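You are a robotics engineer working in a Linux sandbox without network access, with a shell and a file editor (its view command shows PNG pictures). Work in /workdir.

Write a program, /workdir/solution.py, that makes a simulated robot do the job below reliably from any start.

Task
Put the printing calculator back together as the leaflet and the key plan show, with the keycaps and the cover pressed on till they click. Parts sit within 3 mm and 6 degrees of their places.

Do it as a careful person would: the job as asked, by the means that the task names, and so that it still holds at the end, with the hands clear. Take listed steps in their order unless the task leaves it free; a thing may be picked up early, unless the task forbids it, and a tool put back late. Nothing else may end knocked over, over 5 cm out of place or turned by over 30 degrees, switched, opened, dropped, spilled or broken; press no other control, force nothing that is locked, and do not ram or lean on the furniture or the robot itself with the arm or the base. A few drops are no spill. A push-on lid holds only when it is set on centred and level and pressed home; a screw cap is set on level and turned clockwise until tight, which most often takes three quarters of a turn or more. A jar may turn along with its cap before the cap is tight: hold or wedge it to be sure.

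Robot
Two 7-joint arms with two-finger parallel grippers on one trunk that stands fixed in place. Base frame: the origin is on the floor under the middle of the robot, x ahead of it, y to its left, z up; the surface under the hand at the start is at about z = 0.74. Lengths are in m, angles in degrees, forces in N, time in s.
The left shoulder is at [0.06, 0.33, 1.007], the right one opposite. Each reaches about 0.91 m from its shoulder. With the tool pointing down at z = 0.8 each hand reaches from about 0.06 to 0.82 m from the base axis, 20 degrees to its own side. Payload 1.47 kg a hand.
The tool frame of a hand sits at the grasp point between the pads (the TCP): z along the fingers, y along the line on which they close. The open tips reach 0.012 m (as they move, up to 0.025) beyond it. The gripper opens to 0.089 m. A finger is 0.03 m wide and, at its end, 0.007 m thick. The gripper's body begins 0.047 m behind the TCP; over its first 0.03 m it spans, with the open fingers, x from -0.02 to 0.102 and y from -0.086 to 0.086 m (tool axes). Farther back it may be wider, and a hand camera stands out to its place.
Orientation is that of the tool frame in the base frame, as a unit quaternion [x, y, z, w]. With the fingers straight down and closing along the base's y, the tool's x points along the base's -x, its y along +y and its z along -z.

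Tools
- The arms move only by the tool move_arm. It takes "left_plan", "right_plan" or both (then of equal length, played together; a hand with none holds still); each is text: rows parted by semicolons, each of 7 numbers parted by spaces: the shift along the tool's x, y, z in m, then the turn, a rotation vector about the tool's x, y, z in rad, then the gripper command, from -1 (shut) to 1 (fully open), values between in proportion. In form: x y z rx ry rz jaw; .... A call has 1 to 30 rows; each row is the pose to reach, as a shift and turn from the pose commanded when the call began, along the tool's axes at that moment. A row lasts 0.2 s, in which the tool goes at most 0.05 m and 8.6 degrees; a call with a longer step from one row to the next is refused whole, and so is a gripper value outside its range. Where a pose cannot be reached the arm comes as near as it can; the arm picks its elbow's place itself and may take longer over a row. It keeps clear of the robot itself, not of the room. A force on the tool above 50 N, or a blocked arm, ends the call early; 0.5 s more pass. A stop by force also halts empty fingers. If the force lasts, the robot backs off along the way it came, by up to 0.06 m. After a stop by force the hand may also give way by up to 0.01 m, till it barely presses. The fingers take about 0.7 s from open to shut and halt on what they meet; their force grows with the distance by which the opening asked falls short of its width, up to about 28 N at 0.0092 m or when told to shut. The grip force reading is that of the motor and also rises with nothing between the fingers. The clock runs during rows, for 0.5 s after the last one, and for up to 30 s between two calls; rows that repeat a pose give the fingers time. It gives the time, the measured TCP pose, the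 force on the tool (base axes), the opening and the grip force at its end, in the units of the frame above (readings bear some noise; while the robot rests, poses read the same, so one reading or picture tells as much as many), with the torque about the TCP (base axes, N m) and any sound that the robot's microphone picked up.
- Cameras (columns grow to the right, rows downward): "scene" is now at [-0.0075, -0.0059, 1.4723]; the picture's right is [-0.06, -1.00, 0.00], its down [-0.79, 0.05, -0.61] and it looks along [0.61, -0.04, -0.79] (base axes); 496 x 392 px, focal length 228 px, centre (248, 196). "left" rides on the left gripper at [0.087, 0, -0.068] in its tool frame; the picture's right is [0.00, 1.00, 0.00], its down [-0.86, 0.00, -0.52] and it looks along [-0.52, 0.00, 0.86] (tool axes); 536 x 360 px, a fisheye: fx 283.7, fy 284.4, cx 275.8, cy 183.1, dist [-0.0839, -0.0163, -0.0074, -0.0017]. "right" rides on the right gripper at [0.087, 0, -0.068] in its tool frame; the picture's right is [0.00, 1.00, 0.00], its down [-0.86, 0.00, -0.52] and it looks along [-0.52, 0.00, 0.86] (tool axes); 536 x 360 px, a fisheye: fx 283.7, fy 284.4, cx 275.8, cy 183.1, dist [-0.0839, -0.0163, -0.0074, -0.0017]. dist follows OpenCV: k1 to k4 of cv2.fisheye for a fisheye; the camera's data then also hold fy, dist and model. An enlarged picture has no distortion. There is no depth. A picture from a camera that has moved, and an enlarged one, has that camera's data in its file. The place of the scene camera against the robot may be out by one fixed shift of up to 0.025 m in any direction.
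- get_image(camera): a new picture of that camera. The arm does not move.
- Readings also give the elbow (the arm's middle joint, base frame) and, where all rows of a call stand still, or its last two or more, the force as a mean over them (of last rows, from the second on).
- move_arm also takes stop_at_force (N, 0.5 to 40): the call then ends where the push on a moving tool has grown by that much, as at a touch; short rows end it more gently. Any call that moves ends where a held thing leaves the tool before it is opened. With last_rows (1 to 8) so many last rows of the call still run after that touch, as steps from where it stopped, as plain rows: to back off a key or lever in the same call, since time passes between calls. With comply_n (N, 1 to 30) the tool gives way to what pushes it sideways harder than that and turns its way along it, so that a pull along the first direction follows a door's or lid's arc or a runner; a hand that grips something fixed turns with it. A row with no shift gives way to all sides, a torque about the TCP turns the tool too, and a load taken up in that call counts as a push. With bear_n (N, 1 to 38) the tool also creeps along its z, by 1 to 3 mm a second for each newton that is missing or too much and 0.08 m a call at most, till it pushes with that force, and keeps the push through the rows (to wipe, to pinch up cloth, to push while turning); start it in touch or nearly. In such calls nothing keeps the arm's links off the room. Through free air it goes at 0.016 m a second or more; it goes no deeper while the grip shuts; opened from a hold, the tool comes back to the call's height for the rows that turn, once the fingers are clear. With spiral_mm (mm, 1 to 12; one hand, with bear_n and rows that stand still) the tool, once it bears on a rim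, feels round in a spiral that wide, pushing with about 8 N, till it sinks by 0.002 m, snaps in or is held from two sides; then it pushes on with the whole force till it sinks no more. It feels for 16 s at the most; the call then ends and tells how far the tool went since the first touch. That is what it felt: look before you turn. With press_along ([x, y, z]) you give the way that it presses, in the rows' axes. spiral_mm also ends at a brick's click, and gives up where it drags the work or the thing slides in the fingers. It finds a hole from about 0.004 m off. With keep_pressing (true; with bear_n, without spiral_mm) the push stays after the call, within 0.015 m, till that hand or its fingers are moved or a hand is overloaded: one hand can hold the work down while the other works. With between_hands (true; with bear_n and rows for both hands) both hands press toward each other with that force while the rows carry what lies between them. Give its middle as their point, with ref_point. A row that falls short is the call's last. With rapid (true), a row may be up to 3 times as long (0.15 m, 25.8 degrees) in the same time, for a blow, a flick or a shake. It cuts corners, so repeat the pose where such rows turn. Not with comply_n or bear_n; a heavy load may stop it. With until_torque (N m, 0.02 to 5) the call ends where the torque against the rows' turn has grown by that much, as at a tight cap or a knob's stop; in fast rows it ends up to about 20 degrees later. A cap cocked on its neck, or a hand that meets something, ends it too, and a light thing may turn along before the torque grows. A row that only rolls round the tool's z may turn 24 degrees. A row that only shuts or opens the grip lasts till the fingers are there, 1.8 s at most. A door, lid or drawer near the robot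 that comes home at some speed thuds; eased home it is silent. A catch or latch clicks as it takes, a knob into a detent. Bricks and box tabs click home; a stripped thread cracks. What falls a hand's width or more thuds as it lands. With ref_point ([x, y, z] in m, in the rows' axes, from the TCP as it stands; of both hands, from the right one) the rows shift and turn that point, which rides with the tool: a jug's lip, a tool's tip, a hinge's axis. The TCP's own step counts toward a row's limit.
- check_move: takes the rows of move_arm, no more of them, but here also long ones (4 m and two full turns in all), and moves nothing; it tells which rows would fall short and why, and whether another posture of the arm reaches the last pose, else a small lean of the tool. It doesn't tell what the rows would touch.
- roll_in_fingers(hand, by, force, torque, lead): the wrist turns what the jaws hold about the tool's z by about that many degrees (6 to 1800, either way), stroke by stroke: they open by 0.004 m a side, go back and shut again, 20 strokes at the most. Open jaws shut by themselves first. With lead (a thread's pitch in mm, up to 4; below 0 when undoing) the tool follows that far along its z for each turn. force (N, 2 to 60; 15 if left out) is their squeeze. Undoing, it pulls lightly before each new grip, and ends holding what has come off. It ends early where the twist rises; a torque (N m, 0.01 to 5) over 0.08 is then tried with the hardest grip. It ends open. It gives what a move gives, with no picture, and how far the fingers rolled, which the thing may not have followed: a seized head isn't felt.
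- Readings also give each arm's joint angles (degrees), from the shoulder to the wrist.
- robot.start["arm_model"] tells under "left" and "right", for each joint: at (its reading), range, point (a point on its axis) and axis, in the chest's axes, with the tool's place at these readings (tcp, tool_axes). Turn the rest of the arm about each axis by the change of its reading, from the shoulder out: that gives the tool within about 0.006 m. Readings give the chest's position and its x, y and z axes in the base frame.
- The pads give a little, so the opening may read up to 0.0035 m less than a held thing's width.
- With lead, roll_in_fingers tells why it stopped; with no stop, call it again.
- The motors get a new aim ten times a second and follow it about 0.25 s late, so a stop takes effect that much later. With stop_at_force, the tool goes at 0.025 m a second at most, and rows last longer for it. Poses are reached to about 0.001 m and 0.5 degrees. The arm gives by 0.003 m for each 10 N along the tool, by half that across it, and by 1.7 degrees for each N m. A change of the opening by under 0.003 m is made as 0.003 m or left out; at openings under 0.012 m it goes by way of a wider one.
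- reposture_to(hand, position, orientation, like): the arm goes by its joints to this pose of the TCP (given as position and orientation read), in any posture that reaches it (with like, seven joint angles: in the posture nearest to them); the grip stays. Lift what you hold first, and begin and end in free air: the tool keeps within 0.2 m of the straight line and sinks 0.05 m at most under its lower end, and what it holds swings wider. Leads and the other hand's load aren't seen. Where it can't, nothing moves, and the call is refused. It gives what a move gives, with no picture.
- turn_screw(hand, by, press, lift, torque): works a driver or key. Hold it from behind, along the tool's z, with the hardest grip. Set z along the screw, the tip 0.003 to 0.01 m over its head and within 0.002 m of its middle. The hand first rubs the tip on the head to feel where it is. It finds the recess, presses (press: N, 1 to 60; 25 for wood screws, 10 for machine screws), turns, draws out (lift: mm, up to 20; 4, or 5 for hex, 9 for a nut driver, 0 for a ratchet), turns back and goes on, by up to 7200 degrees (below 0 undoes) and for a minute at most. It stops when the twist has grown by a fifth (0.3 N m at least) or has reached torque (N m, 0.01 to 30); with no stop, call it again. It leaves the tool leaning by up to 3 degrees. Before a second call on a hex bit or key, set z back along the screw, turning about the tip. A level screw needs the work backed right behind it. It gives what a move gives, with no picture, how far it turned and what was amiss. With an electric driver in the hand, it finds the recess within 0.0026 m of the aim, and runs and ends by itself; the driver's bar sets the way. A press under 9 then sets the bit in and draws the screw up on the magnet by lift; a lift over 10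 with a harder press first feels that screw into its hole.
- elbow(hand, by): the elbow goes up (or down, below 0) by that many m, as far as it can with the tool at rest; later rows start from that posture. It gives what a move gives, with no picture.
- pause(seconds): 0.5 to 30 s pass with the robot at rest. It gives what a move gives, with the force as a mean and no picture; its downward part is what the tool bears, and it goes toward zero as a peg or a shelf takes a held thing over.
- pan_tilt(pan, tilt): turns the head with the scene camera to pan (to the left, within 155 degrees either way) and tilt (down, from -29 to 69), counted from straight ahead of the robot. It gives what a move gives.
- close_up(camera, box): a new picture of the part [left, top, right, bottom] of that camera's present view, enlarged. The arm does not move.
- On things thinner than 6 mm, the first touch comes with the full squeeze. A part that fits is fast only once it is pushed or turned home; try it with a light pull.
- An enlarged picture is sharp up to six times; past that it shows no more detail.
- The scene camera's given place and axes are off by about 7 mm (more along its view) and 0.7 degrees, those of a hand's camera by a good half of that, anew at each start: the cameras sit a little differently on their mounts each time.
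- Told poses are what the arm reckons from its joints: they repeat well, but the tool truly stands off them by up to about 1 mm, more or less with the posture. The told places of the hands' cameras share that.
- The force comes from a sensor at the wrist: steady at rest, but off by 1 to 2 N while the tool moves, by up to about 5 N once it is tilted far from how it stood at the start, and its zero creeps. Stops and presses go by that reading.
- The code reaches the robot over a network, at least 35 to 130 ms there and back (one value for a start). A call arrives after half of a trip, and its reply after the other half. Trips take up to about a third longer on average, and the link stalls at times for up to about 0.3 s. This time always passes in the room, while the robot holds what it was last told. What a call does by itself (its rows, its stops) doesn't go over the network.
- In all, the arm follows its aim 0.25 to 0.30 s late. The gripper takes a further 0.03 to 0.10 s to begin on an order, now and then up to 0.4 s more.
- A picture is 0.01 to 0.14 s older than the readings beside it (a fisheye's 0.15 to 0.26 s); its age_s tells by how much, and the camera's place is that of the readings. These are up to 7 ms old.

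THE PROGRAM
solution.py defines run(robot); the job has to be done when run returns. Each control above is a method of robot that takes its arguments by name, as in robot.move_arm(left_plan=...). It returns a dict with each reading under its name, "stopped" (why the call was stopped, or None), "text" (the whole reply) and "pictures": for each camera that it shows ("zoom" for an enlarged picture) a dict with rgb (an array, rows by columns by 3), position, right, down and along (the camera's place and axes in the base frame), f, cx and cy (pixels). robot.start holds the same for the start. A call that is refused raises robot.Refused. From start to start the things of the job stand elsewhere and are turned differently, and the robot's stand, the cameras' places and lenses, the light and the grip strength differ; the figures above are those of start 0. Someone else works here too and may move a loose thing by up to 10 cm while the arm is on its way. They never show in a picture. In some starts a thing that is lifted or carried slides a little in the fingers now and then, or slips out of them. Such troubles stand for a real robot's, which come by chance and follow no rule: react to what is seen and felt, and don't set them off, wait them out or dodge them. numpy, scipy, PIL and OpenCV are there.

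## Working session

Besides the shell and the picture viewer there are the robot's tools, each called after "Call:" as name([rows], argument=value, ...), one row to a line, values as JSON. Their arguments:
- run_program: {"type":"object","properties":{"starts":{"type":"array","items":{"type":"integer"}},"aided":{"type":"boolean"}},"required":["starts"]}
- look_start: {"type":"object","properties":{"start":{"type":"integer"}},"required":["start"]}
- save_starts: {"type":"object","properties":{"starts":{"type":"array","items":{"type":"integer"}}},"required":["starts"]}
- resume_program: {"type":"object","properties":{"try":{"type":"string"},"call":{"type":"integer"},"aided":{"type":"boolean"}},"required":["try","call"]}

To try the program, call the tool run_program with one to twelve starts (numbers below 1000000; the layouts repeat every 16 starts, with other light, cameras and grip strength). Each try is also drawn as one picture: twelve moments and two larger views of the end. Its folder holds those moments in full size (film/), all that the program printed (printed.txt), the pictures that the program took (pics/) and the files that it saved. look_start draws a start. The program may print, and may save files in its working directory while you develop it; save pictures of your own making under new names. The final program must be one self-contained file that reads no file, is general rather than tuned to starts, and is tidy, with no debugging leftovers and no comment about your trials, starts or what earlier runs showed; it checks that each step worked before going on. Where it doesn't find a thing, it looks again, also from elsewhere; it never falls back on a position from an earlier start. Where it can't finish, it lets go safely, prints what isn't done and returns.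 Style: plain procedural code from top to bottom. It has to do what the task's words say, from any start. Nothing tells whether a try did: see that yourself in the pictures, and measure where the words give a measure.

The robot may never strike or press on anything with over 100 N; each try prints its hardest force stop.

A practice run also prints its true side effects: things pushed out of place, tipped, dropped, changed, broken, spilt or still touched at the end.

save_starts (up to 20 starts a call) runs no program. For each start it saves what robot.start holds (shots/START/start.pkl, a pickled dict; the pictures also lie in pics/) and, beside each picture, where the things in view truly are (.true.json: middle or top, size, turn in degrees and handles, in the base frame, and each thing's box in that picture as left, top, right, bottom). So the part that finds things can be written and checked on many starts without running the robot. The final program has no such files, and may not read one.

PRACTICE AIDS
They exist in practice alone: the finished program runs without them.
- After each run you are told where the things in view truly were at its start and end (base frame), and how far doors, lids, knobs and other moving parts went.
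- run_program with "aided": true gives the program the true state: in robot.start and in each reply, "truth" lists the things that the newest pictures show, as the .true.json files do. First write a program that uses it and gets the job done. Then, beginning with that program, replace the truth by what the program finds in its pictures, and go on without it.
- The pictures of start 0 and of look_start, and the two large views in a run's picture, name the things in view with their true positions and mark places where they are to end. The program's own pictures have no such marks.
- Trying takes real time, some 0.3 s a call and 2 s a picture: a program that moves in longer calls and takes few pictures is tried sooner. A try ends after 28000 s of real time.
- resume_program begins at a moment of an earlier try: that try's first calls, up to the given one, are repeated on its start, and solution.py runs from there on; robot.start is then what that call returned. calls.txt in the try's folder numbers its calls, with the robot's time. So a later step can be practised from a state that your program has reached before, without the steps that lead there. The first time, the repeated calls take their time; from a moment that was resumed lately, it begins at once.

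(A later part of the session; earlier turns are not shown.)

```bash
cd /workdir; cat src/j_hands.py src/k_run.py dev/dbg.py
```

```text
# ---------------------------------------------------------------- picking up and letting go

def holds_on(job, way):
    return abs(finger_gap(job, way.hand) - way.grip.width) < 2


def lower(job, hand, tool, force, pace=2.0):
    """Lowers the tool to this pose unless it touches something; gives the height by which it stays above it."""
    arrived = follow(job, hand, [tool], pace=pace, stop_at_force=force)
    short = tool_pose(job, hand)[2, 3] - tool[2, 3]
    if arrived and short > 1.5:
        follow(job, hand, [shift(z=-short) @ tool], pace=pace, stop_at_force=force)
    return tool_pose(job, hand)[2, 3] - tool[2, 3]


def let_go(job, hand, rise=HOVER):
    follow(job, hand, [], min(finger_gap(job, hand) + 6, FULL_GAP))
    follow(job, hand, [shift(z=rise) @ job.aim[hand]], pace=15)


def let_go_here(job, hand):
    """Lowers what the hand holds till it touches something, and lets go."""
    lower(job, hand, shift(z=TABLE - job.aim[hand][2, 3]) @ job.aim[hand], 4, pace=5)
    let_go(job, hand)


def grasp(job, way):
    """Comes down from the hover and shuts the fingers on the thing; tells whether it is between them."""
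    hand, tool = way.hand, way.start @ way.grip.pose
    along_pads = unit(np.cross(np.cross(DOWN, tool[:3, 1]), tool[:3, 1]))
    follow(job, hand, [shift(*along_pads * min(kind_of(way.name).size[2] + 10, HOVER)) @ tool], pace=20)
    short = lower(job, hand, tool, 6, pace=5)
    tell(job, hand, "   down short %.1f" % short)  # DBG
    if short < 2:
        follow(job, hand, [], 0)
        way.held = inv(tool_pose(job, hand)) @ way.start
        way.held[1, 3] = 0
        tell(job, hand, "   shut")  # DBG
        if holds_on(job, way):
            return True
    let_go(job, hand)
    return False


def pick(job, way):
    """Finds the part anew from the hover, takes it and lifts it; tells whether it is held."""
    name, hand, grip = way.name, way.hand, way.grip
    P("   plan", name, hand, "cost %.1f" % way.cost, six(grip.pose), np.round(wrist(job, hand, way.start @ grip.pose)), np.round(wrist(job, hand, way.goal @ grip.pose)), way.goal[:3, 3])  # DBG
    if not go(job, hand, shift(z=HOVER) @ way.start @ grip.pose, grip.gap):
        tell(job, hand, "   GO FAILED", True)  # DBG
        return False
    if not look_again(job, hand, name):
        return False
    start = nearest(alike(name, job.loose[name]), way.start)
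    if apart(start, way.start)[1] > 20:
        return False
    way.start = start
    if room(job, start @ grip.pose, grip.gap, obstacles(job, but=name)) < 0 or not grasp(job, way):
        return False
    del job.loose[name]
    follow(job, hand, [shift(z=HOVER) @ job.aim[hand]], pace=15, stop_at_force=12)
    tell(job, hand, "   lifted", job.reading["stopped"])  # DBG
    if job.reading["stopped"]:
        let_go(job, hand)
    return holds_on(job, way)


def put_down(job, way, pose):
    """Sets the held part down in this pose; tells whether it then shows there."""
    tool = pose @ inv(way.held)
    arrived = any(holds_on(job, way) and go(job, way.hand, shift(z=HOVER) @ tool) for _ in range(2))
    tell(job, way.hand, "   put down", not arrived)  # DBG
    if not holds_on(job, way):
        return False
    if not arrived:
        let_go_here(job, way.hand)
        return False
    follow(job, way.hand, [shift(z=20) @ tool], pace=15)
    lower(job, way.hand, tool, 4, pace=4)
    tell(job, way.hand, "   set down")  # DBG
    let_go(job, way.hand)
    job.loose[way.name] = frame(pose[:3, 3]) @ turn("z", heading(pose)) if kind_of(way.name).round else pose
    return look_again(job, way.hand, way.name)


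def carry(job, way):
    """Moves a part the given way, if there is one; tells whether it got there."""
    done = way is not None and pick(job, way) and put_down(job, way, way.goal)
    if way and not done:
        job.failed.append((way.hand, id(way.grip)))
    return done


def measure_held(job, way):
    """Notes how the part sits in the fingers now; tells whether it shows there."""
    tool, kind = tool_pose(job, way.hand), kind_of(way.name)
    view = close_up(job, way.hand, apply(tool @ way.held, box(kind.size + 20)))
    axes = abs(way.held[:3, :3].T)
    sigma = np.r_[axes @ (3, 1.5, 3), axes @ (1.5, 8, 1.5)] * (1, 1, 1, 0.001 if kind.round else 1, 1, 1)
    reaches = (1.4 * kind.grain, 0.8 * kind.grain, 0.7, 0.4)
    best, best_share = None, kind.clear - 0.1
    for x, z in sorted(places_near((0, 0), 9, 3), key=norm):
        start = tool @ shift(x, 0, z) @ way.held
        pose, share = fit([view], start, edges_of(way.name), sigma, reaches)
        if share > best_share:
            best, best_share = pose, share + 0.03
        if share > kind.clear:
            break
    P("   held", way.name, "share %.2f" % (best_share - 0.03), (x, z), "change", best is not None and six(inv(tool) @ best @ inv(way.held) @ shift(*way.held[:3, 3])) - np.r_[way.held[:3, 3], 0, 0, 0])  # DBG
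    snap("held " + way.name, view, tool @ way.held if best is None else best, tool)  # DBG
    if best is not None:
        way.held = inv(tool) @ best
    return best is not None


# ---------------------------------------------------------------- putting a part on the calculator

TRIALS = np.vstack([(0, 0, 0), disc(0.9, count=3), (0, 0, 0), -disc(0.9, count=3), disc(1.7, count=8)])


def put_on(job, way):
    """Sets the held part into its seat, feeling for it round the measured place; tells whether it went in."""
    hand, kind = way.hand, kind_of(way.name)
    seat = inv(job.calculator) @ shift(z=-kind.free) @ way.goal

    def tool_for(height, aside=(0, 0, 0)):
        return job.calculator @ shift(*aside) @ shift(z=height) @ seat @ inv(way.held)

    def measured():
        return (holds_on(job, way) and measure_held(job, way)
                and measure_calculator(job, hand, [(tool_pose(job, hand) @ way.held, box(kind.size))]))

    arrived = go(job, hand, tool_for(kind.rim + 24))
    tell(job, hand, "   arrived", not arrived)  # DBG
    if not (arrived and measured()):
        return False
    follow(job, hand, [tool_for(kind.rim + 4)], pace=5, stop_at_force=6)
    job.heard = ""
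    for count, aside in enumerate(TRIALS):
        if count % 4 == 0 and not measured():
            return False
        follow(job, hand, [tool_for(kind.rim + 2.5, aside)], pace=10)
        short = lower(job, hand, tool_for(kind.free, aside), 6)
        tell(job, hand, "   trial %s short %.1f" % (aside[:2], short))  # DBG
        if not holds_on(job, way):
            return False
        if short < 2.3:
            let_go(job, hand, 20)
            return True
        follow(job, hand, [shift(z=3) @ job.aim[hand]], pace=10)
    return False


def clicked(job):
    return "snap" in job.heard or "click" in job.heard


def press(job, name):
    """Presses on the part with the shut fingertips till it clicks; tells whether it did."""
    kind, blocks = kind_of(name), obstacles(job)
    spots = [SEATS[name] @ shift(z=kind.size[2] / 2) @ tool_on(yaw, pitch, 0, 0)
             for yaw in range(0, 360, 90) for pitch in PITCHES[:9]]
    costs = [[strain(job, hand, tool) + cramp(job, tool, 0, blocks) + sum(apart(tool, job.aim[hand])) / 60
              for tool in job.calculator @ spots] for hand in HANDS]
    h, i = np.unravel_index(np.argmin(costs), np.shape(costs))
    hand, above = HANDS[h], job.calculator @ shift(z=kind.free + 9) @ spots[i]
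    distance, angle = apart(above, job.aim[hand])
    arrived = costs[h][i] < np.inf and (follow(job, hand, [], 0) and follow(job, hand, [above], pace=15)
                                        if angle < 15 and distance < 40 else go(job, hand, above, 0))
    if not (arrived and measure_calculator(job, hand, [(job.calculator @ shift(z=kind.free) @ SEATS[name], box(kind.size))])):
        return False
    tool = job.calculator @ spots[i]
    follow(job, hand, [shift(z=kind.free + 6) @ tool], pace=10)
    for force in (20, 30, 40):
        follow(job, hand, [shift(z=-22) @ tool], pace=2, stop_at_force=force)
        tell(job, hand, "   press %d at %.1f" % (force, (tool_pose(job, hand) - tool)[2, 3]))  # DBG
        follow(job, hand, [shift(z=4) @ tool], pace=10)
        if clicked(job):
            break
    follow(job, hand, [shift(z=HOVER) @ tool], pace=20)
    follow(job, hand, [], 40)
    return clicked(job)


def in_seat(job, name, pose):
    seat = job.calculator @ SEATS[name]
    distance, angle = apart(seat, nearest(alike(name, pose), seat))
    return distance < 2.7 and angle < 5.5


def shows_seated(job, hand, name):
    """Whether the hand's camera shows the part in its seat."""
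    kind = kind_of(name)
    if not (hand and measure_calculator(job, hand, [(job.calculator @ SEATS[name], box(kind.size))])):
        return False
    seat = job.calculator @ SEATS[name]
    view = close_up(job, hand, apply(seat, box(kind.size + 16)))
    pose, share = fit([view], seat, edges_of(name), (1, 1, 2, 0.01 if kind.round else 2, 2, 2), (2.5, 1.5, 0.8, 0.5),
                      calculator_blocks(job))
    P("   seated", name, "share %.2f" % share, six(inv(seat) @ pose))  # DBG
    snap("seated " + name, view, pose, seat)  # DBG
    return share > 0.55 and in_seat(job, name, pose)


def sits_right(job, name):
    """Whether the part shows in its seat, from where the hand is or else from other sides."""
    place = (job.calculator @ SEATS[name])[:3, 3]
    hand = min(HANDS, key=lambda hand: norm(job.aim[hand][:3, 3] - place))
    if norm(job.aim[hand][:3, 3] - place) < 120 and shows_seated(job, hand, name):
        return True
    return any(shows_seated(job, look_down_on(job, place, side), name) for side in SIDES)


# ---------------------------------------------------------------- the job

ATTEMPTS = 10
FARTHEST_SEAT, HANDY_SEAT = 800, 700


def begin(robot):
    job = SimpleNamespace(robot=robot, reading=robot.start, heard="", gap={}, aim={}, shoulder={}, seat={},
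                          mount={camera: np.eye(4) for camera in HANDS + ("scene",)}, lens=dict(robot.start["pictures"]),
                          map=None, calculator=np.eye(4), rest=None, loose={}, fitted=[], failed=[], silent=[])
    for hand in HANDS:
        job.gap[hand] = FULL_GAP
        job.aim[hand] = tool_pose(job, hand)
        job.seat[hand] = inv(job.aim[hand]) @ camera_pose(job.lens[hand])
        job.shoulder[hand] = (np.array(robot.start["chest position"]) + robot.start["arm_model"][hand]["point"][0]) * 1000
    return job


def get_ready(job):
    """Finds the calculator, calibrates the cameras on it and finds the parts."""
    for pan in (0, 0, 15, -15):
        if map_table(job, picture_table(job, pan)):
            before = job.calculator
            if all(calibrate(job, hand) for hand in HANDS) and calibrate_scene(job, before) and survey(job):
                sweep(job)
                return True
    return False


def seat_distance(job):
    """How far the farthest seat is from the nearer shoulder."""
    return max(min(norm((job.calculator @ seat)[:2, 3] - job.shoulder[hand][:2]) for hand in HANDS) for seat in SEATS.values())


def near(job, blocks, distance):
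    """The loose parts within this distance of the blocks, the nearest first."""
    gaps = {name: distances(apply(pose, lattice(box(kind_of(name).size), 10)), blocks).min() for name, pose in job.loose.items()}
    return sorted((name for name in gaps if gaps[name] < distance), key=gaps.get)


def make_room(job, name):
    """Moves one of the part's neighbours out of the way; tells whether it did."""
    size = kind_of(name).size
    for other in near(job, [(job.loose[name], box(size))], 55):
        way = other != name and way_aside(job, other, [(job.loose[name], box(size + 100))])
        if way:
            return carry(job, way)
    return False


def lay_aside(job, name, keep_clear=()):
    """Takes a part to a free place, or a neighbour if that is in the way; tells whether the part has gone there."""
    way = way_aside(job, name, keep_clear) if name in job.loose else None
    if name in job.loose and not way:
        make_room(job, name)
    return carry(job, way)


def draw_near(job):
    """Clears a lane in front of the calculator and pulls it toward the robot by its cartridge holder."""
    lanes = []
    for angle in (0, 20, -20, 40, -40):
        pull = apply(turn("z", angle), (HANDY_SEAT - seat_distance(job), 0, 0))
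        lane = [(shift(*pull * part) @ job.calculator, CASE) for part in np.linspace(0.2, 1, 5)]
        if all(distances(apply(pose, lattice(corners, 10)), lane).min() > 10 for pose, corners in rest_blocks(job)):
            lanes.append((len(near(job, lane, 22)) + abs(angle) / 10, pull, lane))
    if not lanes:
        return
    _, pull, lane = min(lanes, key=lambda option: option[0])
    P("draw near", pull, near(job, lane, 22))  # DBG
    if not all(lay_aside(job, name, lane) for name in near(job, lane, 22)):
        return
    way = plan(job, "holder", job.calculator @ HOLDER, shift(*pull) @ job.calculator @ HOLDER)
    if not (way and go(job, way.hand, shift(z=HOVER) @ way.start @ way.grip.pose, way.grip.gap)
            and measure_calculator(job, way.hand)):
        return
    way.start = job.calculator @ HOLDER
    if grasp(job, way):
        follow(job, way.hand, [shift(*pull) @ job.aim[way.hand]], pace=5, stop_at_force=20)
        tell(job, way.hand, "   pulled")  # DBG
        follow(job, way.hand, [tool_pose(job, way.hand)])
        let_go(job, way.hand)


def hemmed_in(job, name):
    """Whether the parts that go on the calculator before this one would keep the fingers from it."""
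    later = SimpleNamespace(**{**vars(job), "fitted": list(SEATS)[:list(SEATS).index(name)], "loose": {}})
    return cost_of(plan(later, name, job.loose[name], job.loose[name])) > cost_of(
        plan(SimpleNamespace(**{**vars(later), "fitted": []}), name, job.loose[name], job.loose[name])) + 3


def prepare(job):
    """Brings the calculator within reach, and takes away the parts that lie too close to it."""
    for _ in range(ATTEMPTS):
        if seat_distance(job) > FARTHEST_SEAT:
            draw_near(job)
        elif all(lay_aside(job, name) for name in [name for name in job.loose if hemmed_in(job, name)]):
            return
        survey(job)


def choose_way(job, name):
    """The way to the seat, after the part or its neighbours have been laid better where that is needed."""
    for _ in range(6):
        pose = job.loose[name]
        direct = None if tumbled(name, pose) else way_to_seat(job, name, pose)
        if cost_of(direct) < 7:
            return direct

        def onward(place):
            cost = cost_of(way_to_seat(job, name, place))
            return cost if cost < cost_of(direct) - 3 else np.inf

        if tumbled(name, pose):
            aside = aloft(name, pose) and way_out(job, name) or way_upright(job, name)
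        else:
            aside = way_aside(job, name, onward=onward)
        P("   direct", cost_of(direct), "aside", cost_of(aside), "tumbled", tumbled(name, pose))  # DBG
        if direct and not aside:
            return direct
        aside = aside or way_out(job, name)
        if not (carry(job, aside) if aside else make_room(job, name)):
            return None
    return None


def press_home(job, name):
    """Presses the part till it clicks, if it is one that does; tells whether it sits right."""
    if kind_of(name).clicks and not press(job, name) and not (survey(job) and press(job, name)):
        job.silent.append(name)
    return sits_right(job, name) or kind_of(name).clicks and clicked(job)


def fit_part(job, name):
    """Takes the part to its seat, presses it home if it is to click, and checks it; tells whether it is done."""
    job.heard = ""
    for attempt in range(ATTEMPTS):
        P("=====", name, attempt, job.reading["time"])  # DBG
        if (attempt or name not in job.loose) and not survey(job):
            continue
        for search in (search_calculator, sweep):
            if name not in job.loose:
                search(job)
        if name not in job.loose:
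            return False
        if in_seat(job, name, job.loose[name]):
            del job.loose[name]
            if press_home(job, name):
                return True
            continue
        way = choose_way(job, name)
        if not way:
            continue
        if pick(job, way):
            if not put_on(job, way):
                put_down(job, way, way.start)
            elif press_home(job, name):
                return True
        P("   FAILED", name)  # DBG
        job.failed.append((way.hand, id(way.grip)))
    return False


def assemble(job):
    """Fits the parts in their order, and looks at the end whether those in sight are all still in their seats."""
    for _ in range(2):
        for name in SEATS:
            if name not in job.fitted:
                if not fit_part(job, name):
                    return
                job.fitted.append(name)
        P("===== final check", job.reading["time"])  # DBG
        job.fitted = [name for name in SEATS if name in ("platen", "cartridge") or sits_right(job, name)]
        if len(job.fitted) == len(SEATS):
            return


def run(robot):
    job = begin(robot)
    try:
        if get_ready(job):
            P("loose", {n: p[:3, 3].round().tolist() + [round(heading(p))] for n, p in job.loose.items()})  # DBG
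            save(job)  # DBG
            prepare(job)
            assemble(job)
    except robot.Refused as refusal:
        print("The robot refused a move:", refusal)
    for hand in HANDS:
        if job.gap[hand] == 0 and finger_gap(job, hand) > 5:
            let_go_here(job, hand)
        park(job, hand)
    undone = [name for name in SEATS if name not in job.fitted]
    print("Not fitted: " + ", ".join(undone) if undone else "All parts are in their seats.")
    if job.silent:
        print("No click heard from: " + ", ".join(job.silent))
import pickle as _pk, time as _tm, os as _os, copy as _cp
np.set_printoptions(precision=2, suppress=True, linewidth=200, legacy='1.25')
DEBUG = []
_N = [0]
VERBOSE = False
def P(*a):
    with open('out.txt', 'a') as f: print(*a, file=f)
def six(T): return np.round(untwist(T), 2)
def tell(job, h, tag='', text=False):
    r = job.reading
    P(tag, h[0], 't', r['time'], 'err', np.round((tool_pose(job, h) - job.aim[h])[:3, 3], 2), '%.2f' % apart(tool_pose(job, h), job.aim[h])[1], 'F', r[h + '_contact_force'], 'gap', r[h + '_finger_gap'], 'STOP' if r['stopped'] else '', 'REACH' if 'out of reach' in r['text'] else '', job.heard[-40:], 'q', np.round(r[h + '_joint angles']).astype(int).tolist() if VERBOSE else '')
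    if text: P('      AT', tool_pose(job, h)[:3, 3], r[h + '_joint angles'], r['stopped'], r['text'][:300].replace('\n', ' | '))
def _jpg(im): return cv2.imencode('.jpg', np.clip(im + 0.5, 0, 255).astype(np.uint8)[..., ::-1], [cv2.IMWRITE_JPEG_QUALITY, 96, cv2.IMWRITE_JPEG_SAMPLING_FACTOR, cv2.IMWRITE_JPEG_SAMPLING_FACTOR_444])[1]
def snap(tag, view, pose, extra=None):
    _N[0] += 1
    P('      [#%d %s]' % (_N[0], tag))
    with open('views.pkl', 'ab') as f: _pk.dump(dict(n=_N[0], tag=tag, jpg=_jpg(view.image), vpose=view.pose, f=view.f, centre=view.centre, pose=pose, extra=extra), f)
def snap_map(job): snap('map', job.map, job.calculator, dict(job.loose))
def save(job):
    j = _cp.copy(job); j.robot = None; j.lens = {}; j.reading = {k: v for k, v in job.reading.items() if k != 'pictures'}
    j.map = SimpleNamespace(pose=job.map.pose, f=job.map.f, centre=job.map.centre, to_boards=job.map.to_boards.astype(np.float16), to_edge=job.map.to_edge.astype(np.float16))
    _pk.dump(j, open('job.pkl', 'wb'))
```

```bash
cd /workdir; cat tmp/base.py; echo ------; cat tmp/w1.py; echo ------; cat tmp/d6.py; echo ------; cat tmp/d0.py; echo -----; cat tmp/w2.py; echo -----; cat tmp/sub.py; echo ----; cat dev/x21.py; ls tmp runs
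```

```text
import pickle,glob,os,sys,time
os.chdir('/workdir')
for f in sorted(glob.glob('src/[a-w]_*.py')): exec(compile(open(f).read(),f,'exec'))
np.set_printoptions(precision=2,suppress=True,linewidth=180)
def six(T): return np.round(untwist(T),2)
SETS=sorted(glob.glob('runs/01[12]_start*'),key=lambda s:int(s.split('start')[1]))
def load(d): return pickle.load(open(d+'/log.pkl','rb'))
def montage(ims,cols,name='tmp/a.png'):
    H=max(i.shape[0] for i in ims); W=max(i.shape[1] for i in ims); m=np.zeros((H*-(-len(ims)//cols),W*cols,3),np.uint8)
    for k,im in enumerate(ims):
        if im.ndim==2: im=np.dstack([im]*3)
        r,c=divmod(k,cols); m[r*H:r*H+im.shape[0],c*W:c*W+im.shape[1]]=np.clip(im,0,255)
    cv2.imwrite(name,m[...,::-1])
DEBUG=[None]
def P(*a): print(*a)
def snap(*a): pass
def draw(k=-1,sc=1,crop=None):
    view,pose,points,at,miss,weight,H=DEBUG[k]
    im=cv2.resize(np.clip(255*(view.image/255)**0.7,0,255).astype(np.uint8),None,fx=sc,fy=sc,interpolation=cv2.INTER_CUBIC)
    sp=pixels(view,points,pose)
    for a,e,w in zip(sp,miss,weight): cv2.circle(im,tuple((a*sc*16-8).astype(int)),10,(0,255,0) if abs(e)<1.2 and w>0 else (255,0,0) if w>0 else (0,120,255),-1,16,4)
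    if crop:
        c=(sp.mean(0)*sc).astype(int); im=cv2.getRectSubPix(im,(crop,crop),(float(c[0]),float(c[1])))
    return im
def truth_of(d):
    import json
    n=int(d.split('start')[1])%16; T={}
    for c in ['scene','left','right']:
        for t in json.load(open(f'shots/{n}/pics/000_{c}.true.json'))['things']: T[tuple(t['centre'])]=t
    return list(T.values())
NAME={'number keycap':'cap','printing calculator':'calculator','platen roller':'platen','ink cartridge':'cartridge','tally roll':'roll','printer cover':'cover'}
def views(run):
    out={}
    with open('runs/%s/views.pkl'%run,'rb') as f:
        while True:
            try: d=pickle.load(f)
            except Exception: break
            out[d['n']]=d
    return out
def as_view(d): return SimpleNamespace(gripper=[(d['tool'],c) for c in finger_blocks(d['gap'])+GRIPPER_BODY[:1]] if d.get('tool') is not None else [],pose=d['vpose'],f=d['f'],centre=d['centre'],image=cv2.imdecode(d['jpg'],1)[...,::-1].astype(np.float32))
def overlay(d,size=500,lines=True):
    v=as_view(d); im=np.clip(255*(v.image/255)**0.7,0,255).astype(np.uint8).copy(); t=d['tag'].split()
    sh=[]
    if t[0]=='calc': sh=CALCULATOR_EDGES+[edge(STEM+(x,y,0)) for x,y in STEMS.values()]
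    elif len(t)>1 and t[1] in list(KINDS)+list(STEMS): sh=kind_of(t[1]).edges
    for s in sh*lines:
        p,_=outline(v,d['pose'],s)
        for a in pixels(v,p,d['pose'])[::2]: cv2.circle(im,tuple((np.clip(a,-999,9999)*16-8).astype(int)),10,(0,255,0),-1,16,4)
    k=size/max(im.shape[:2]); im=cv2.resize(im,None,fx=k,fy=k,interpolation=cv2.INTER_AREA)
    cv2.putText(im,'%d %s'%(d['n'],d['tag']),(3,14),0,0.5,(255,255,0),1); return im
------
exec(open('/workdir/tmp/base.py').read())
CASES={'53':('019_start53',(219,220,221,222),218,12,(550,-82,796)),'46':('019_start46',(113,114,115,116),112,8,(573,-37,792)),'48':('019_start48',(152,153,154,155),151,9,(504,11,784))}
import functools
def case(k):
    fn='tmp/case%s.pkl'%k
    run,ns,c,nf,at=CASES[k]
    if not os.path.exists(fn):
        V=views(run); pickle.dump(([V[n] for n in ns],V[c]['pose']),open(fn,'wb'))
    ds,calc=pickle.load(open(fn,'rb'))
    job=SimpleNamespace(calculator=calc,fitted=list(SEATS)[:nf],loose={},rest=None,map=None)
    return job,[as_view(d) for d in ds],ds[0]['extra'],np.array(at)
def show(vs,pose,shapes,size=300):
    out=[]
    for view in vs:
        im=np.clip(255*(view.image/255)**0.75,0,255).astype(np.uint8).copy()
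        c=pixels(view,pose[:3,3]); im=cv2.resize(cv2.getRectSubPix(im,(150,150),(float(c[0])-.5,float(c[1])-.5)),(size,size),interpolation=cv2.INTER_CUBIC)
        for s in shapes:
            p,_=outline(view,pose,s)
            for a in ((pixels(view,p,pose)-c)*size/150+size/2)[::2]: cv2.circle(im,tuple((a*16-8).astype(int)),16,(0,255,0),-1,16,4)
        out.append(im)
    return out
if __name__=='__main__':
  ims=[]
  for k in CASES:
    job,vs,guess,at=case(k)
    for v in vs: v.colours=clutter_maps(job,v,'cap')
    s=spot(vs,'cap',places_near(guess[:2,3],20,1.5),range(0,64,4))[0]
    print(k,'spot',s[0],s[1][:3,3],at)
    E=[edge(CAP_BODY)]; res=[]; t0=time.time(); bl=obstacles(job)
    for R in Rotation.random(80,random_state=1).as_matrix():
        p=fit(vs,frame(s[1][:3,3],R),E,(8,8,8,30,30,30),(6,4,3),bl)[0]
        p,sh=fit(vs,p,E,(8,8,8,10,10,10),(2.5,1.5,0.8,0.5),bl)
        res.append((sh,p))
    res.sort(key=lambda r:-r[0]); print(time.time()-t0)
    for sh,p in res[:6]:
        r=max((read_key(v,p) for v in vs),key=lambda r:r[0]); print('  %.2f'%sh,p[:3,3],p[2,:3],r[1],'%.2f'%r[0])
    ims+=show(vs,res[0][1],E)
  montage(ims,4)
------
exec(open('/workdir/tmp/d4.py').read().split("if __name__")[0])
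def P(*a): LOG.append(' '.join(str(x) for x in a))
ims=[]; RES={}
sel=list(map(int,sys.argv[1].split(','))) if sys.argv[1][0].isdigit() else [i for i in range(len(D)) if i%2==(sys.argv[1]=='odd')]
for i in sel:
    r=D[i]
    if not r['zoom']: continue
    LOG=[]
    job=mkjob(r); kind='cap' if r['name'] in STEMS else r['name']; t=r['truth']; at=np.array(t['centre'])*1000
    if i in (26,32): continue
    vs=[as_view(z) for z in r['zoom']]
    guess=shift(at[0]+4,at[1]-5,TABLE+KINDS[kind].size[2]/2+35*(at[2]>770))
    t0=time.time()
    for v in vs: v.gripper=v.gripper
    name=locate(job,vs,kind,guess,20)
    if name:
        p=job.loose[name]; RES[i]=(name,p)
        print(i,r['name'],'->',name,'err',(p[:3,3]-at).round(1),'tilt %.0f/%d'%(np.degrees(np.arccos(p[2,2])),t['tilt']),'yaw %.0f/%d'%(heading(p),t['yaw']),LOG[1].split("[")[0][-11:],LOG[2][3:] if len(LOG)>2 else '','%.0fs'%(time.time()-t0),flush=True)
    else: print(i,r['name'],'NONE',t['tilt'],LOG,flush=True)
pickle.dump(RES,open('tmp/res_%s.pkl'%sys.argv[1][:4],'wb'))
------
exec(open('/workdir/tmp/base.py').read())
def drops():
    out=[]
    for d in sorted(glob.glob('runs/01[78]_start*')):
        if not os.path.exists(d+'/drops.pkl'): continue
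        with open(d+'/drops.pkl','rb') as f:
            while True:
                try: r=pickle.load(f)
                except EOFError: break
                r['run']=d[5:]; out.append(r)
    return out
D=drops()
def gam(im): return np.clip(255*(im/255)**0.75,0,255).astype(np.uint8).copy()
def label(im,t): cv2.putText(im,t,(3,14),0,0.5,(255,255,0),1); return im
-----
exec(open('/workdir/tmp/base.py').read())
ims=[]
for run,at in (('019_start47',(558,18,778)),('019_start46',None),('019_start52',None)):
    V=views(run); L=open('runs/%s/out.txt'%run).read().split('\n')
    ns=[int(re.search(r'#(\d+)',L[i+1])[1]) for i,l in enumerate(L) if 'on calculator platen' in l][:4] if (re:=__import__('re')) else 0
    print(run,[l[:150] for l in L if 'platen' in l and ('located' in l or 'on calc' in l)][:8])
    for n in ns:
        d=V[n]; v=as_view(d); job=SimpleNamespace(calculator=d['pose'],fitted=[],loose={},rest=None,map=None)
        v.colours=clutter_maps(job,v,'platen')
        places = apply(job.calculator, lattice(CASE * (1, 1, 0), 2))[::2, :2]
        leads=spot([v],'platen',places,(35,),most=10)
        print(n,at and apply(inv(job.calculator),at).round(),[(round(float(s),2),apply(inv(job.calculator),p[:3,3])[:2].round().astype(int).tolist(),round(fit([v],p,KINDS['platen'].edges,(8,8,8,.001,12,10),(6,3,1.5,.8,.5))[1],2)) for s,p in leads])
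        if len(ims)<8:
            ims+=[cv2.resize(255*(v.image/255)**0.7,(380,380)),cv2.resize(255*np.dstack([v.colours['black'],v.colours['white']+v.colours['grey'],v.colours['white']]),(380,380))]
montage(ims,4)
-----
def sub(p, *pairs):
    p='/workdir/src/'+p if '/' not in p else p
    s=open(p).read()
    for a,b in zip(pairs[::2],pairs[1::2]):
        assert s.count(a)==1,(p,a,s.count(a))
        s=s.replace(a,b)
    open(p,'w').write(s)
def setdef(p, name, text):
    import re
    p='/workdir/src/'+p
    s=open(p).read()
    m=re.search(r'^(@cache\n)?def %s\(.*?(?=\n\n\n|\n*\Z)'%name,s,re.S|re.M)
    assert m,(p,name)
    s=s[:m.start()]+text.strip('\n')+s[m.end():]
    open(p,'w').write(s)
----

# test of the recovery: some parts are let fall on purpose on their way to the seat
_put_on, _begin = put_on, begin
DROP = []
RNG = [None]
def begin(robot):
    rng = RNG[0] = np.random.default_rng(int(robot.start['pictures']['scene']['rgb'].astype(int).sum()))
    names = list(SEATS)
    DROP[:] = list(rng.choice(names[:4], BIG, replace=False)) + list(rng.choice(names[4:], SMALL, replace=False))
    P('DROPS', DROP)
    return _begin(robot)
def put_on(job, way):
    if way.name in DROP:
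        DROP.remove(way.name); rng = RNG[0]
        tool = way.goal @ inv(way.held)
        goal = shift(*np.r_[rng.uniform(-40, 40, 2), 0]) @ tool @ turn('z', rng.uniform(-30, 30)) @ turn('y', rng.uniform(-10, 10))
        goal[2, 3] = TRAVEL_HEIGHT - rng.choice([0, 30, 50])
        go(job, way.hand, goal)
        follow(job, way.hand, [], FULL_GAP); job.robot.pause(seconds=1); follow(job, way.hand, [], 0)
        P('DROPPED', way.name)
    return _put_on(job, way)
LOST = []
ATTEMPTS = 5
def missing(job):
    return [name for name in SEATS if name not in job.fitted and name not in job.loose and name not in LOST]
def assemble(job):
    for name in SEATS:
        if fit_part(job, name): job.fitted.append(name)
        else:
            P('GAVE UP', name, name in job.loose and (six(inv(job.calculator) @ job.loose[name]), job.loose[name][2, :3]))
            if name in job.loose:
                with open('stuck.pkl', 'ab') as f: _pk.dump(dict(name=name, loose=dict(job.loose), fitted=list(job.fitted), calculator=job.calculator), f)
            LOST.append(name)
BIG, SMALL = 2, 4
runs:
003_start7
004_start7
005_start7
006_start7
007_start7
008_start7
009_start7
010_start7
011_start2
011_start6
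012_start0
012_start10
012_start12
012_start13
012_start14
012_start15
012_start3
012_start4
012_start5
012_start8
013_start14
013_start7
014_start16
014_start17
014_start18
014_start19
014_start20
014_start21
014_start22
014_start23
014_start24
014_start25
014_start26
014_start27
015_start18
015_start19
016_start28
016_start29
016_start30
016_start31
016_start32
016_start33
016_start34
016_start35
016_start36
016_start37
016_start38
016_start42
017_start16
017_start17
017_start18
017_start19
017_start21
017_start23
017_start24
017_start25
017_start26
017_start28
017_start29
017_start31
018_start44
018_start45
019_start46
019_start47
019_start48
019_start49
019_start50
019_start51
019_start52
019_start53

tmp:
a.png
b.png
ba.py
ba2.py
base.py
c1.py
case46.pkl
case48.pkl
case53.pkl
d0.py
d1.py
d2.py
d3.py
d4.py
d5.py
d6.py
d7.py
d8.py
d9.py
e1.py
g1.py
h1.py
h2.py
h3.py
h4.py
h5.py
held.pkl
k1.py
k2.py
k3.py
l2.py
legends.txt
log.sh
m.py
mkjobs.py
mont.py
o1.txt
o2.py
o2.txt
ortho.py
p1.py
p2.py
platen.pkl
r1.py
r2.py
r3.py
res_even.pkl
res_odd.pkl
s1.py
s2.py
s3.py
s4.py
s5.py
s6.py
scenes0.png
scenes1.png
sub.py
t2.py
tops.pkl
tr.py
tri.py
u1.py
u2.py
u3.py
u4.py
u5.py
u6.py
v.py
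v1.py
v2.py
v3.py
v4.py
w1.py
w2.py
```

```bash
cd /workdir; cat tmp/d4.py; timeout 300 python tmp/w2.py
```

```text
exec(open('/workdir/tmp/d0.py').read())
def mkjob(r):
    job=SimpleNamespace(calculator=r['calculator'],fitted=list(r['fitted']),loose=dict(r['loose']),rest=r['rest'],map=None,failed=[])
    return job
if __name__=='__main__':
  for i,r in enumerate(D):
    if not r['wide']: continue
    job=mkjob(r); kind='cap' if r['name'] in STEMS else r['name']
    v=as_view(r['wide'][0]); t0=time.time()
    v.colours=clutter_maps(job,v,kind)
    places = apply(job.calculator, lattice(CASE * (1, 1, 0), KINDS[kind].grain))[::2, :2]
    leads=spot([v],kind,places,(35,),most=4)
    t=r['truth']; c=t and apply(inv(r['calculator']),np.array(t['centre'])*1000).round()
    print(i,r['name'],c,[(round(float(s),2),apply(inv(job.calculator),p[:3,3])[:2].round().astype(int).tolist()) for s,p in leads],'%.1fs'%(time.time()-t0),flush=True)
019_start47 ['   located platen 1 share 0.78 [722.98 -95.44 747.93   0.    -0.    24.27] off [-1.02  0.56 -0.07] up [ 0. -0.  1.]', '   located platen 1 share 0.89 [719.68 -96.95 746.02   0.5   -2.46  24.08] off [-3.3  -1.51 -1.91] up [ 0.04 -0.    1.  ]', '   on calculator platen [(0.71, [-24.0, 110.0, 43.0]), (0.64, [-51.0, -74.0, 43.0])]', '   located platen 4 share 0.45 [572.41 -45.39 778.74   0.04  -0.94   4.47] off [-1.51  0.05 -4.26] up [0.02 0.   1.  ]', '   located platen 4 share 0.24 [589.75 162.16 767.43  -2.27  -2.66 -62.03] off [  2.49  21.53 -15.57] up [ 0.06 -0.01  1.  ]', '   on calculator platen [(0.68, [-51.0, -55.0, 43.0]), (0.63, [-24.0, 94.0, 44.0])]', '   located platen 4 share 0.36 [597.95 108.33 777.59  -0.67  -2.74  95.33] off [  9.28 -13.7   -5.41] up [ 0.02 -0.04  1.  ]', '   located platen 4 share 0.43 [ 570.44   -6.89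  768.85    2.93  -15.09 -174.63] off [ -2.73  21.6  -14.15] up [-0.03  0.17  0.98]']
20 [-13.  46.  38.] [(0.7, [-24, 110], np.float64(0.75)), (0.62, [-51, -72], np.float64(0.3)), (0.57, [-49, -29], np.float64(0.3)), (0.51, [-10, 51], np.float64(0.58)), (0.45, [26, -25], np.float64(0.33)), (0.39, [4, -70], np.float64(0.34)), (0.39, [53, 21], np.float64(0.51)), (0.34, [8, -114], np.float64(0.37)), (0.33, [-53, 49], np.float64(0.34)), (0.31, [50, -63], np.float64(0.44))]
37 [-12.  47.  38.] [(0.68, [-51, -55], np.float64(0.31)), (0.64, [-24, 94], np.float64(0.82)), (0.63, [-24, 45], np.float64(0.55)), (0.59, [-44, -98], np.float64(0.26)), (0.52, [16, -55], np.float64(0.28)), (0.48, [24, 29], np.float64(0.35)), (0.46, [2, -98], np.float64(0.27)), (0.38, [47, -86], np.float64(0.39)), (0.33, [55, -39], np.float64(0.43)), (0.33, [-63, -13], np.float64(0.47))]
54 [-12.  46.  38.] [(0.87, [-28, -76], np.float64(0.24)), (0.56, [59, 19], np.float64(0.44)), (0.54, [-47, -39], np.float64(0.41)), (0.5, [0, -25], np.float64(0.42)), (0.49, [75, -63], np.float64(0.41)), (0.47, [-20, 43], np.float64(0.34)), (0.41, [-14, 110], np.float64(0.71)), (0.41, [28, -78], np.float64(0.35)), (0.37, [24, 43], np.float64(0.38)), (0.35, [79, -19], np.float64(0.34))]
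71 [-13.  47.  38.] [(0.69, [-16, 72], np.float64(0.27)), (0.55, [-69, -66], np.float64(0.28)), (0.51, [49, -37], np.float64(0.4)), (0.5, [-54, -25], np.float64(0.25)), (0.48, [0, -78], np.float64(0.32)), (0.44, [-42, 108], np.float64(0.42)), (0.42, [51, 17], np.float64(0.42)), (0.4, [6, -23], np.float64(0.4)), (0.4, [20, 49], np.float64(0.39)), (0.4, [-42, -100], np.float64(0.58))]
019_start46 ['   located platen 1 share 0.78 [ 582.33 -288.22  748.11   -0.      0.     25.9 ] off [-3.67  1.78  0.11] up [-0. -0.  1.]', '   located platen 1 share 0.72 [ 580.37 -289.19  748.19    0.     -0.     25.87] off [-1.95 -0.98  0.08] up [ 0. -0.  1.]', '   on calculator platen [(0.72, [-2.0, 41.0, 42.0]), (0.51, [55.0, 21.0, 42.0])]', '   located platen 4 share 0.69 [625.15 -59.74 778.26   1.02   2.01 120.45] off [ 1.79 -1.42 -4.74] up [-0.    0.03  1.  ]', '   located platen 1 share 0.71 [622.54 -60.41 778.29   1.02   2.01 120.25] off [-2.6  -0.68  0.04] up [-0.    0.03  1.  ]', '   located platen 1 share 0.81 [680.35  99.77 747.88  -0.    -0.   -15.05] off [ 0.35 -0.23 -0.12] up [0. 0. 1.]', '   located platen 1 share 0.88 [678.42 100.61 747.05  -0.35  -2.68 -15.05] off [-1.94  0.84 -0.83] up [0.05 0.   1.  ]']
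20 None [(0.72, [-2, 41], np.float64(0.71)), (0.53, [-38, -110], np.float64(0.35)), (0.52, [55, 21], np.float64(0.48)), (0.5, [6, -39], np.float64(0.37)), (0.44, [45, -55], np.float64(0.42)), (0.43, [-49, -39], np.float64(0.44)), (0.3, [-43, 54], np.float64(0.3)), (0.27, [-14, 106], np.float64(0.62)), (0.26, [-77, -94], np.float64(0.41)), (0.2, [-34, 1], np.float64(0.37))]
019_start52 ['   located platen 1 share 0.80 [ 846.07 -266.11  747.89   -0.      0.    120.94] off [ 0.07 -0.11 -0.11] up [-0.  0.  1.]', '   located platen 1 share 0.79 [ 844.4  -264.36  747.88   -0.      0.    121.12] off [-1.67  1.75 -0.01] up [-0.  0.  1.]', '   located platen 1 share 0.80 [ 699.83 -480.27  747.89   -0.      0.    165.25] off [-0.17 -0.27 -0.11] up [-0. -0.  1.]', '   located platen 1 share 0.87 [ 698.75 -480.71  746.18   -4.15    0.54  165.14] off [-1.07 -0.44 -1.71] up [-0.05 -0.    1.  ]', '   on calculator platen [(0.58, [-4.0, 13.0, 42.0]), (0.5, [55.0, 21.0, 42.0])]', '   located platen 4 share 0.70 [711.02 -69.42 777.9   -1.01  -0.67  59.21] off [-1.17 -2.3  -5.1 ] up [ 0.   -0.02  1.  ]', '   located platen 4 share 0.73 [710.84 -69.8  778.38  -1.07  -0.57  59.26] off [-0.18 -0.38  0.48] up [-0.   -0.02  1.  ]', '   located platen 1 share 0.81 [710.5  -67.99 778.34  -1.07  -0.58  59.01] off [-0.34  1.81 -0.04] up [-0.   -0.02  1.  ]']
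22 None [(0.67, [-83, -106], np.float64(0.33)), (0.57, [-4, 13], np.float64(0.82)), (0.49, [57, 21], np.float64(0.46)), (0.44, [-24, -39], np.float64(0.35)), (0.43, [31, -39], np.float64(0.37)), (0.36, [-42, 52], np.float64(0.36)), (0.33, [12, -78], np.float64(0.23)), (0.3, [2, 74], np.float64(0.19)), (0.26, [-61, -69], np.float64(0.25)), (0.25, [-28, 108], np.float64(0.49))]
```

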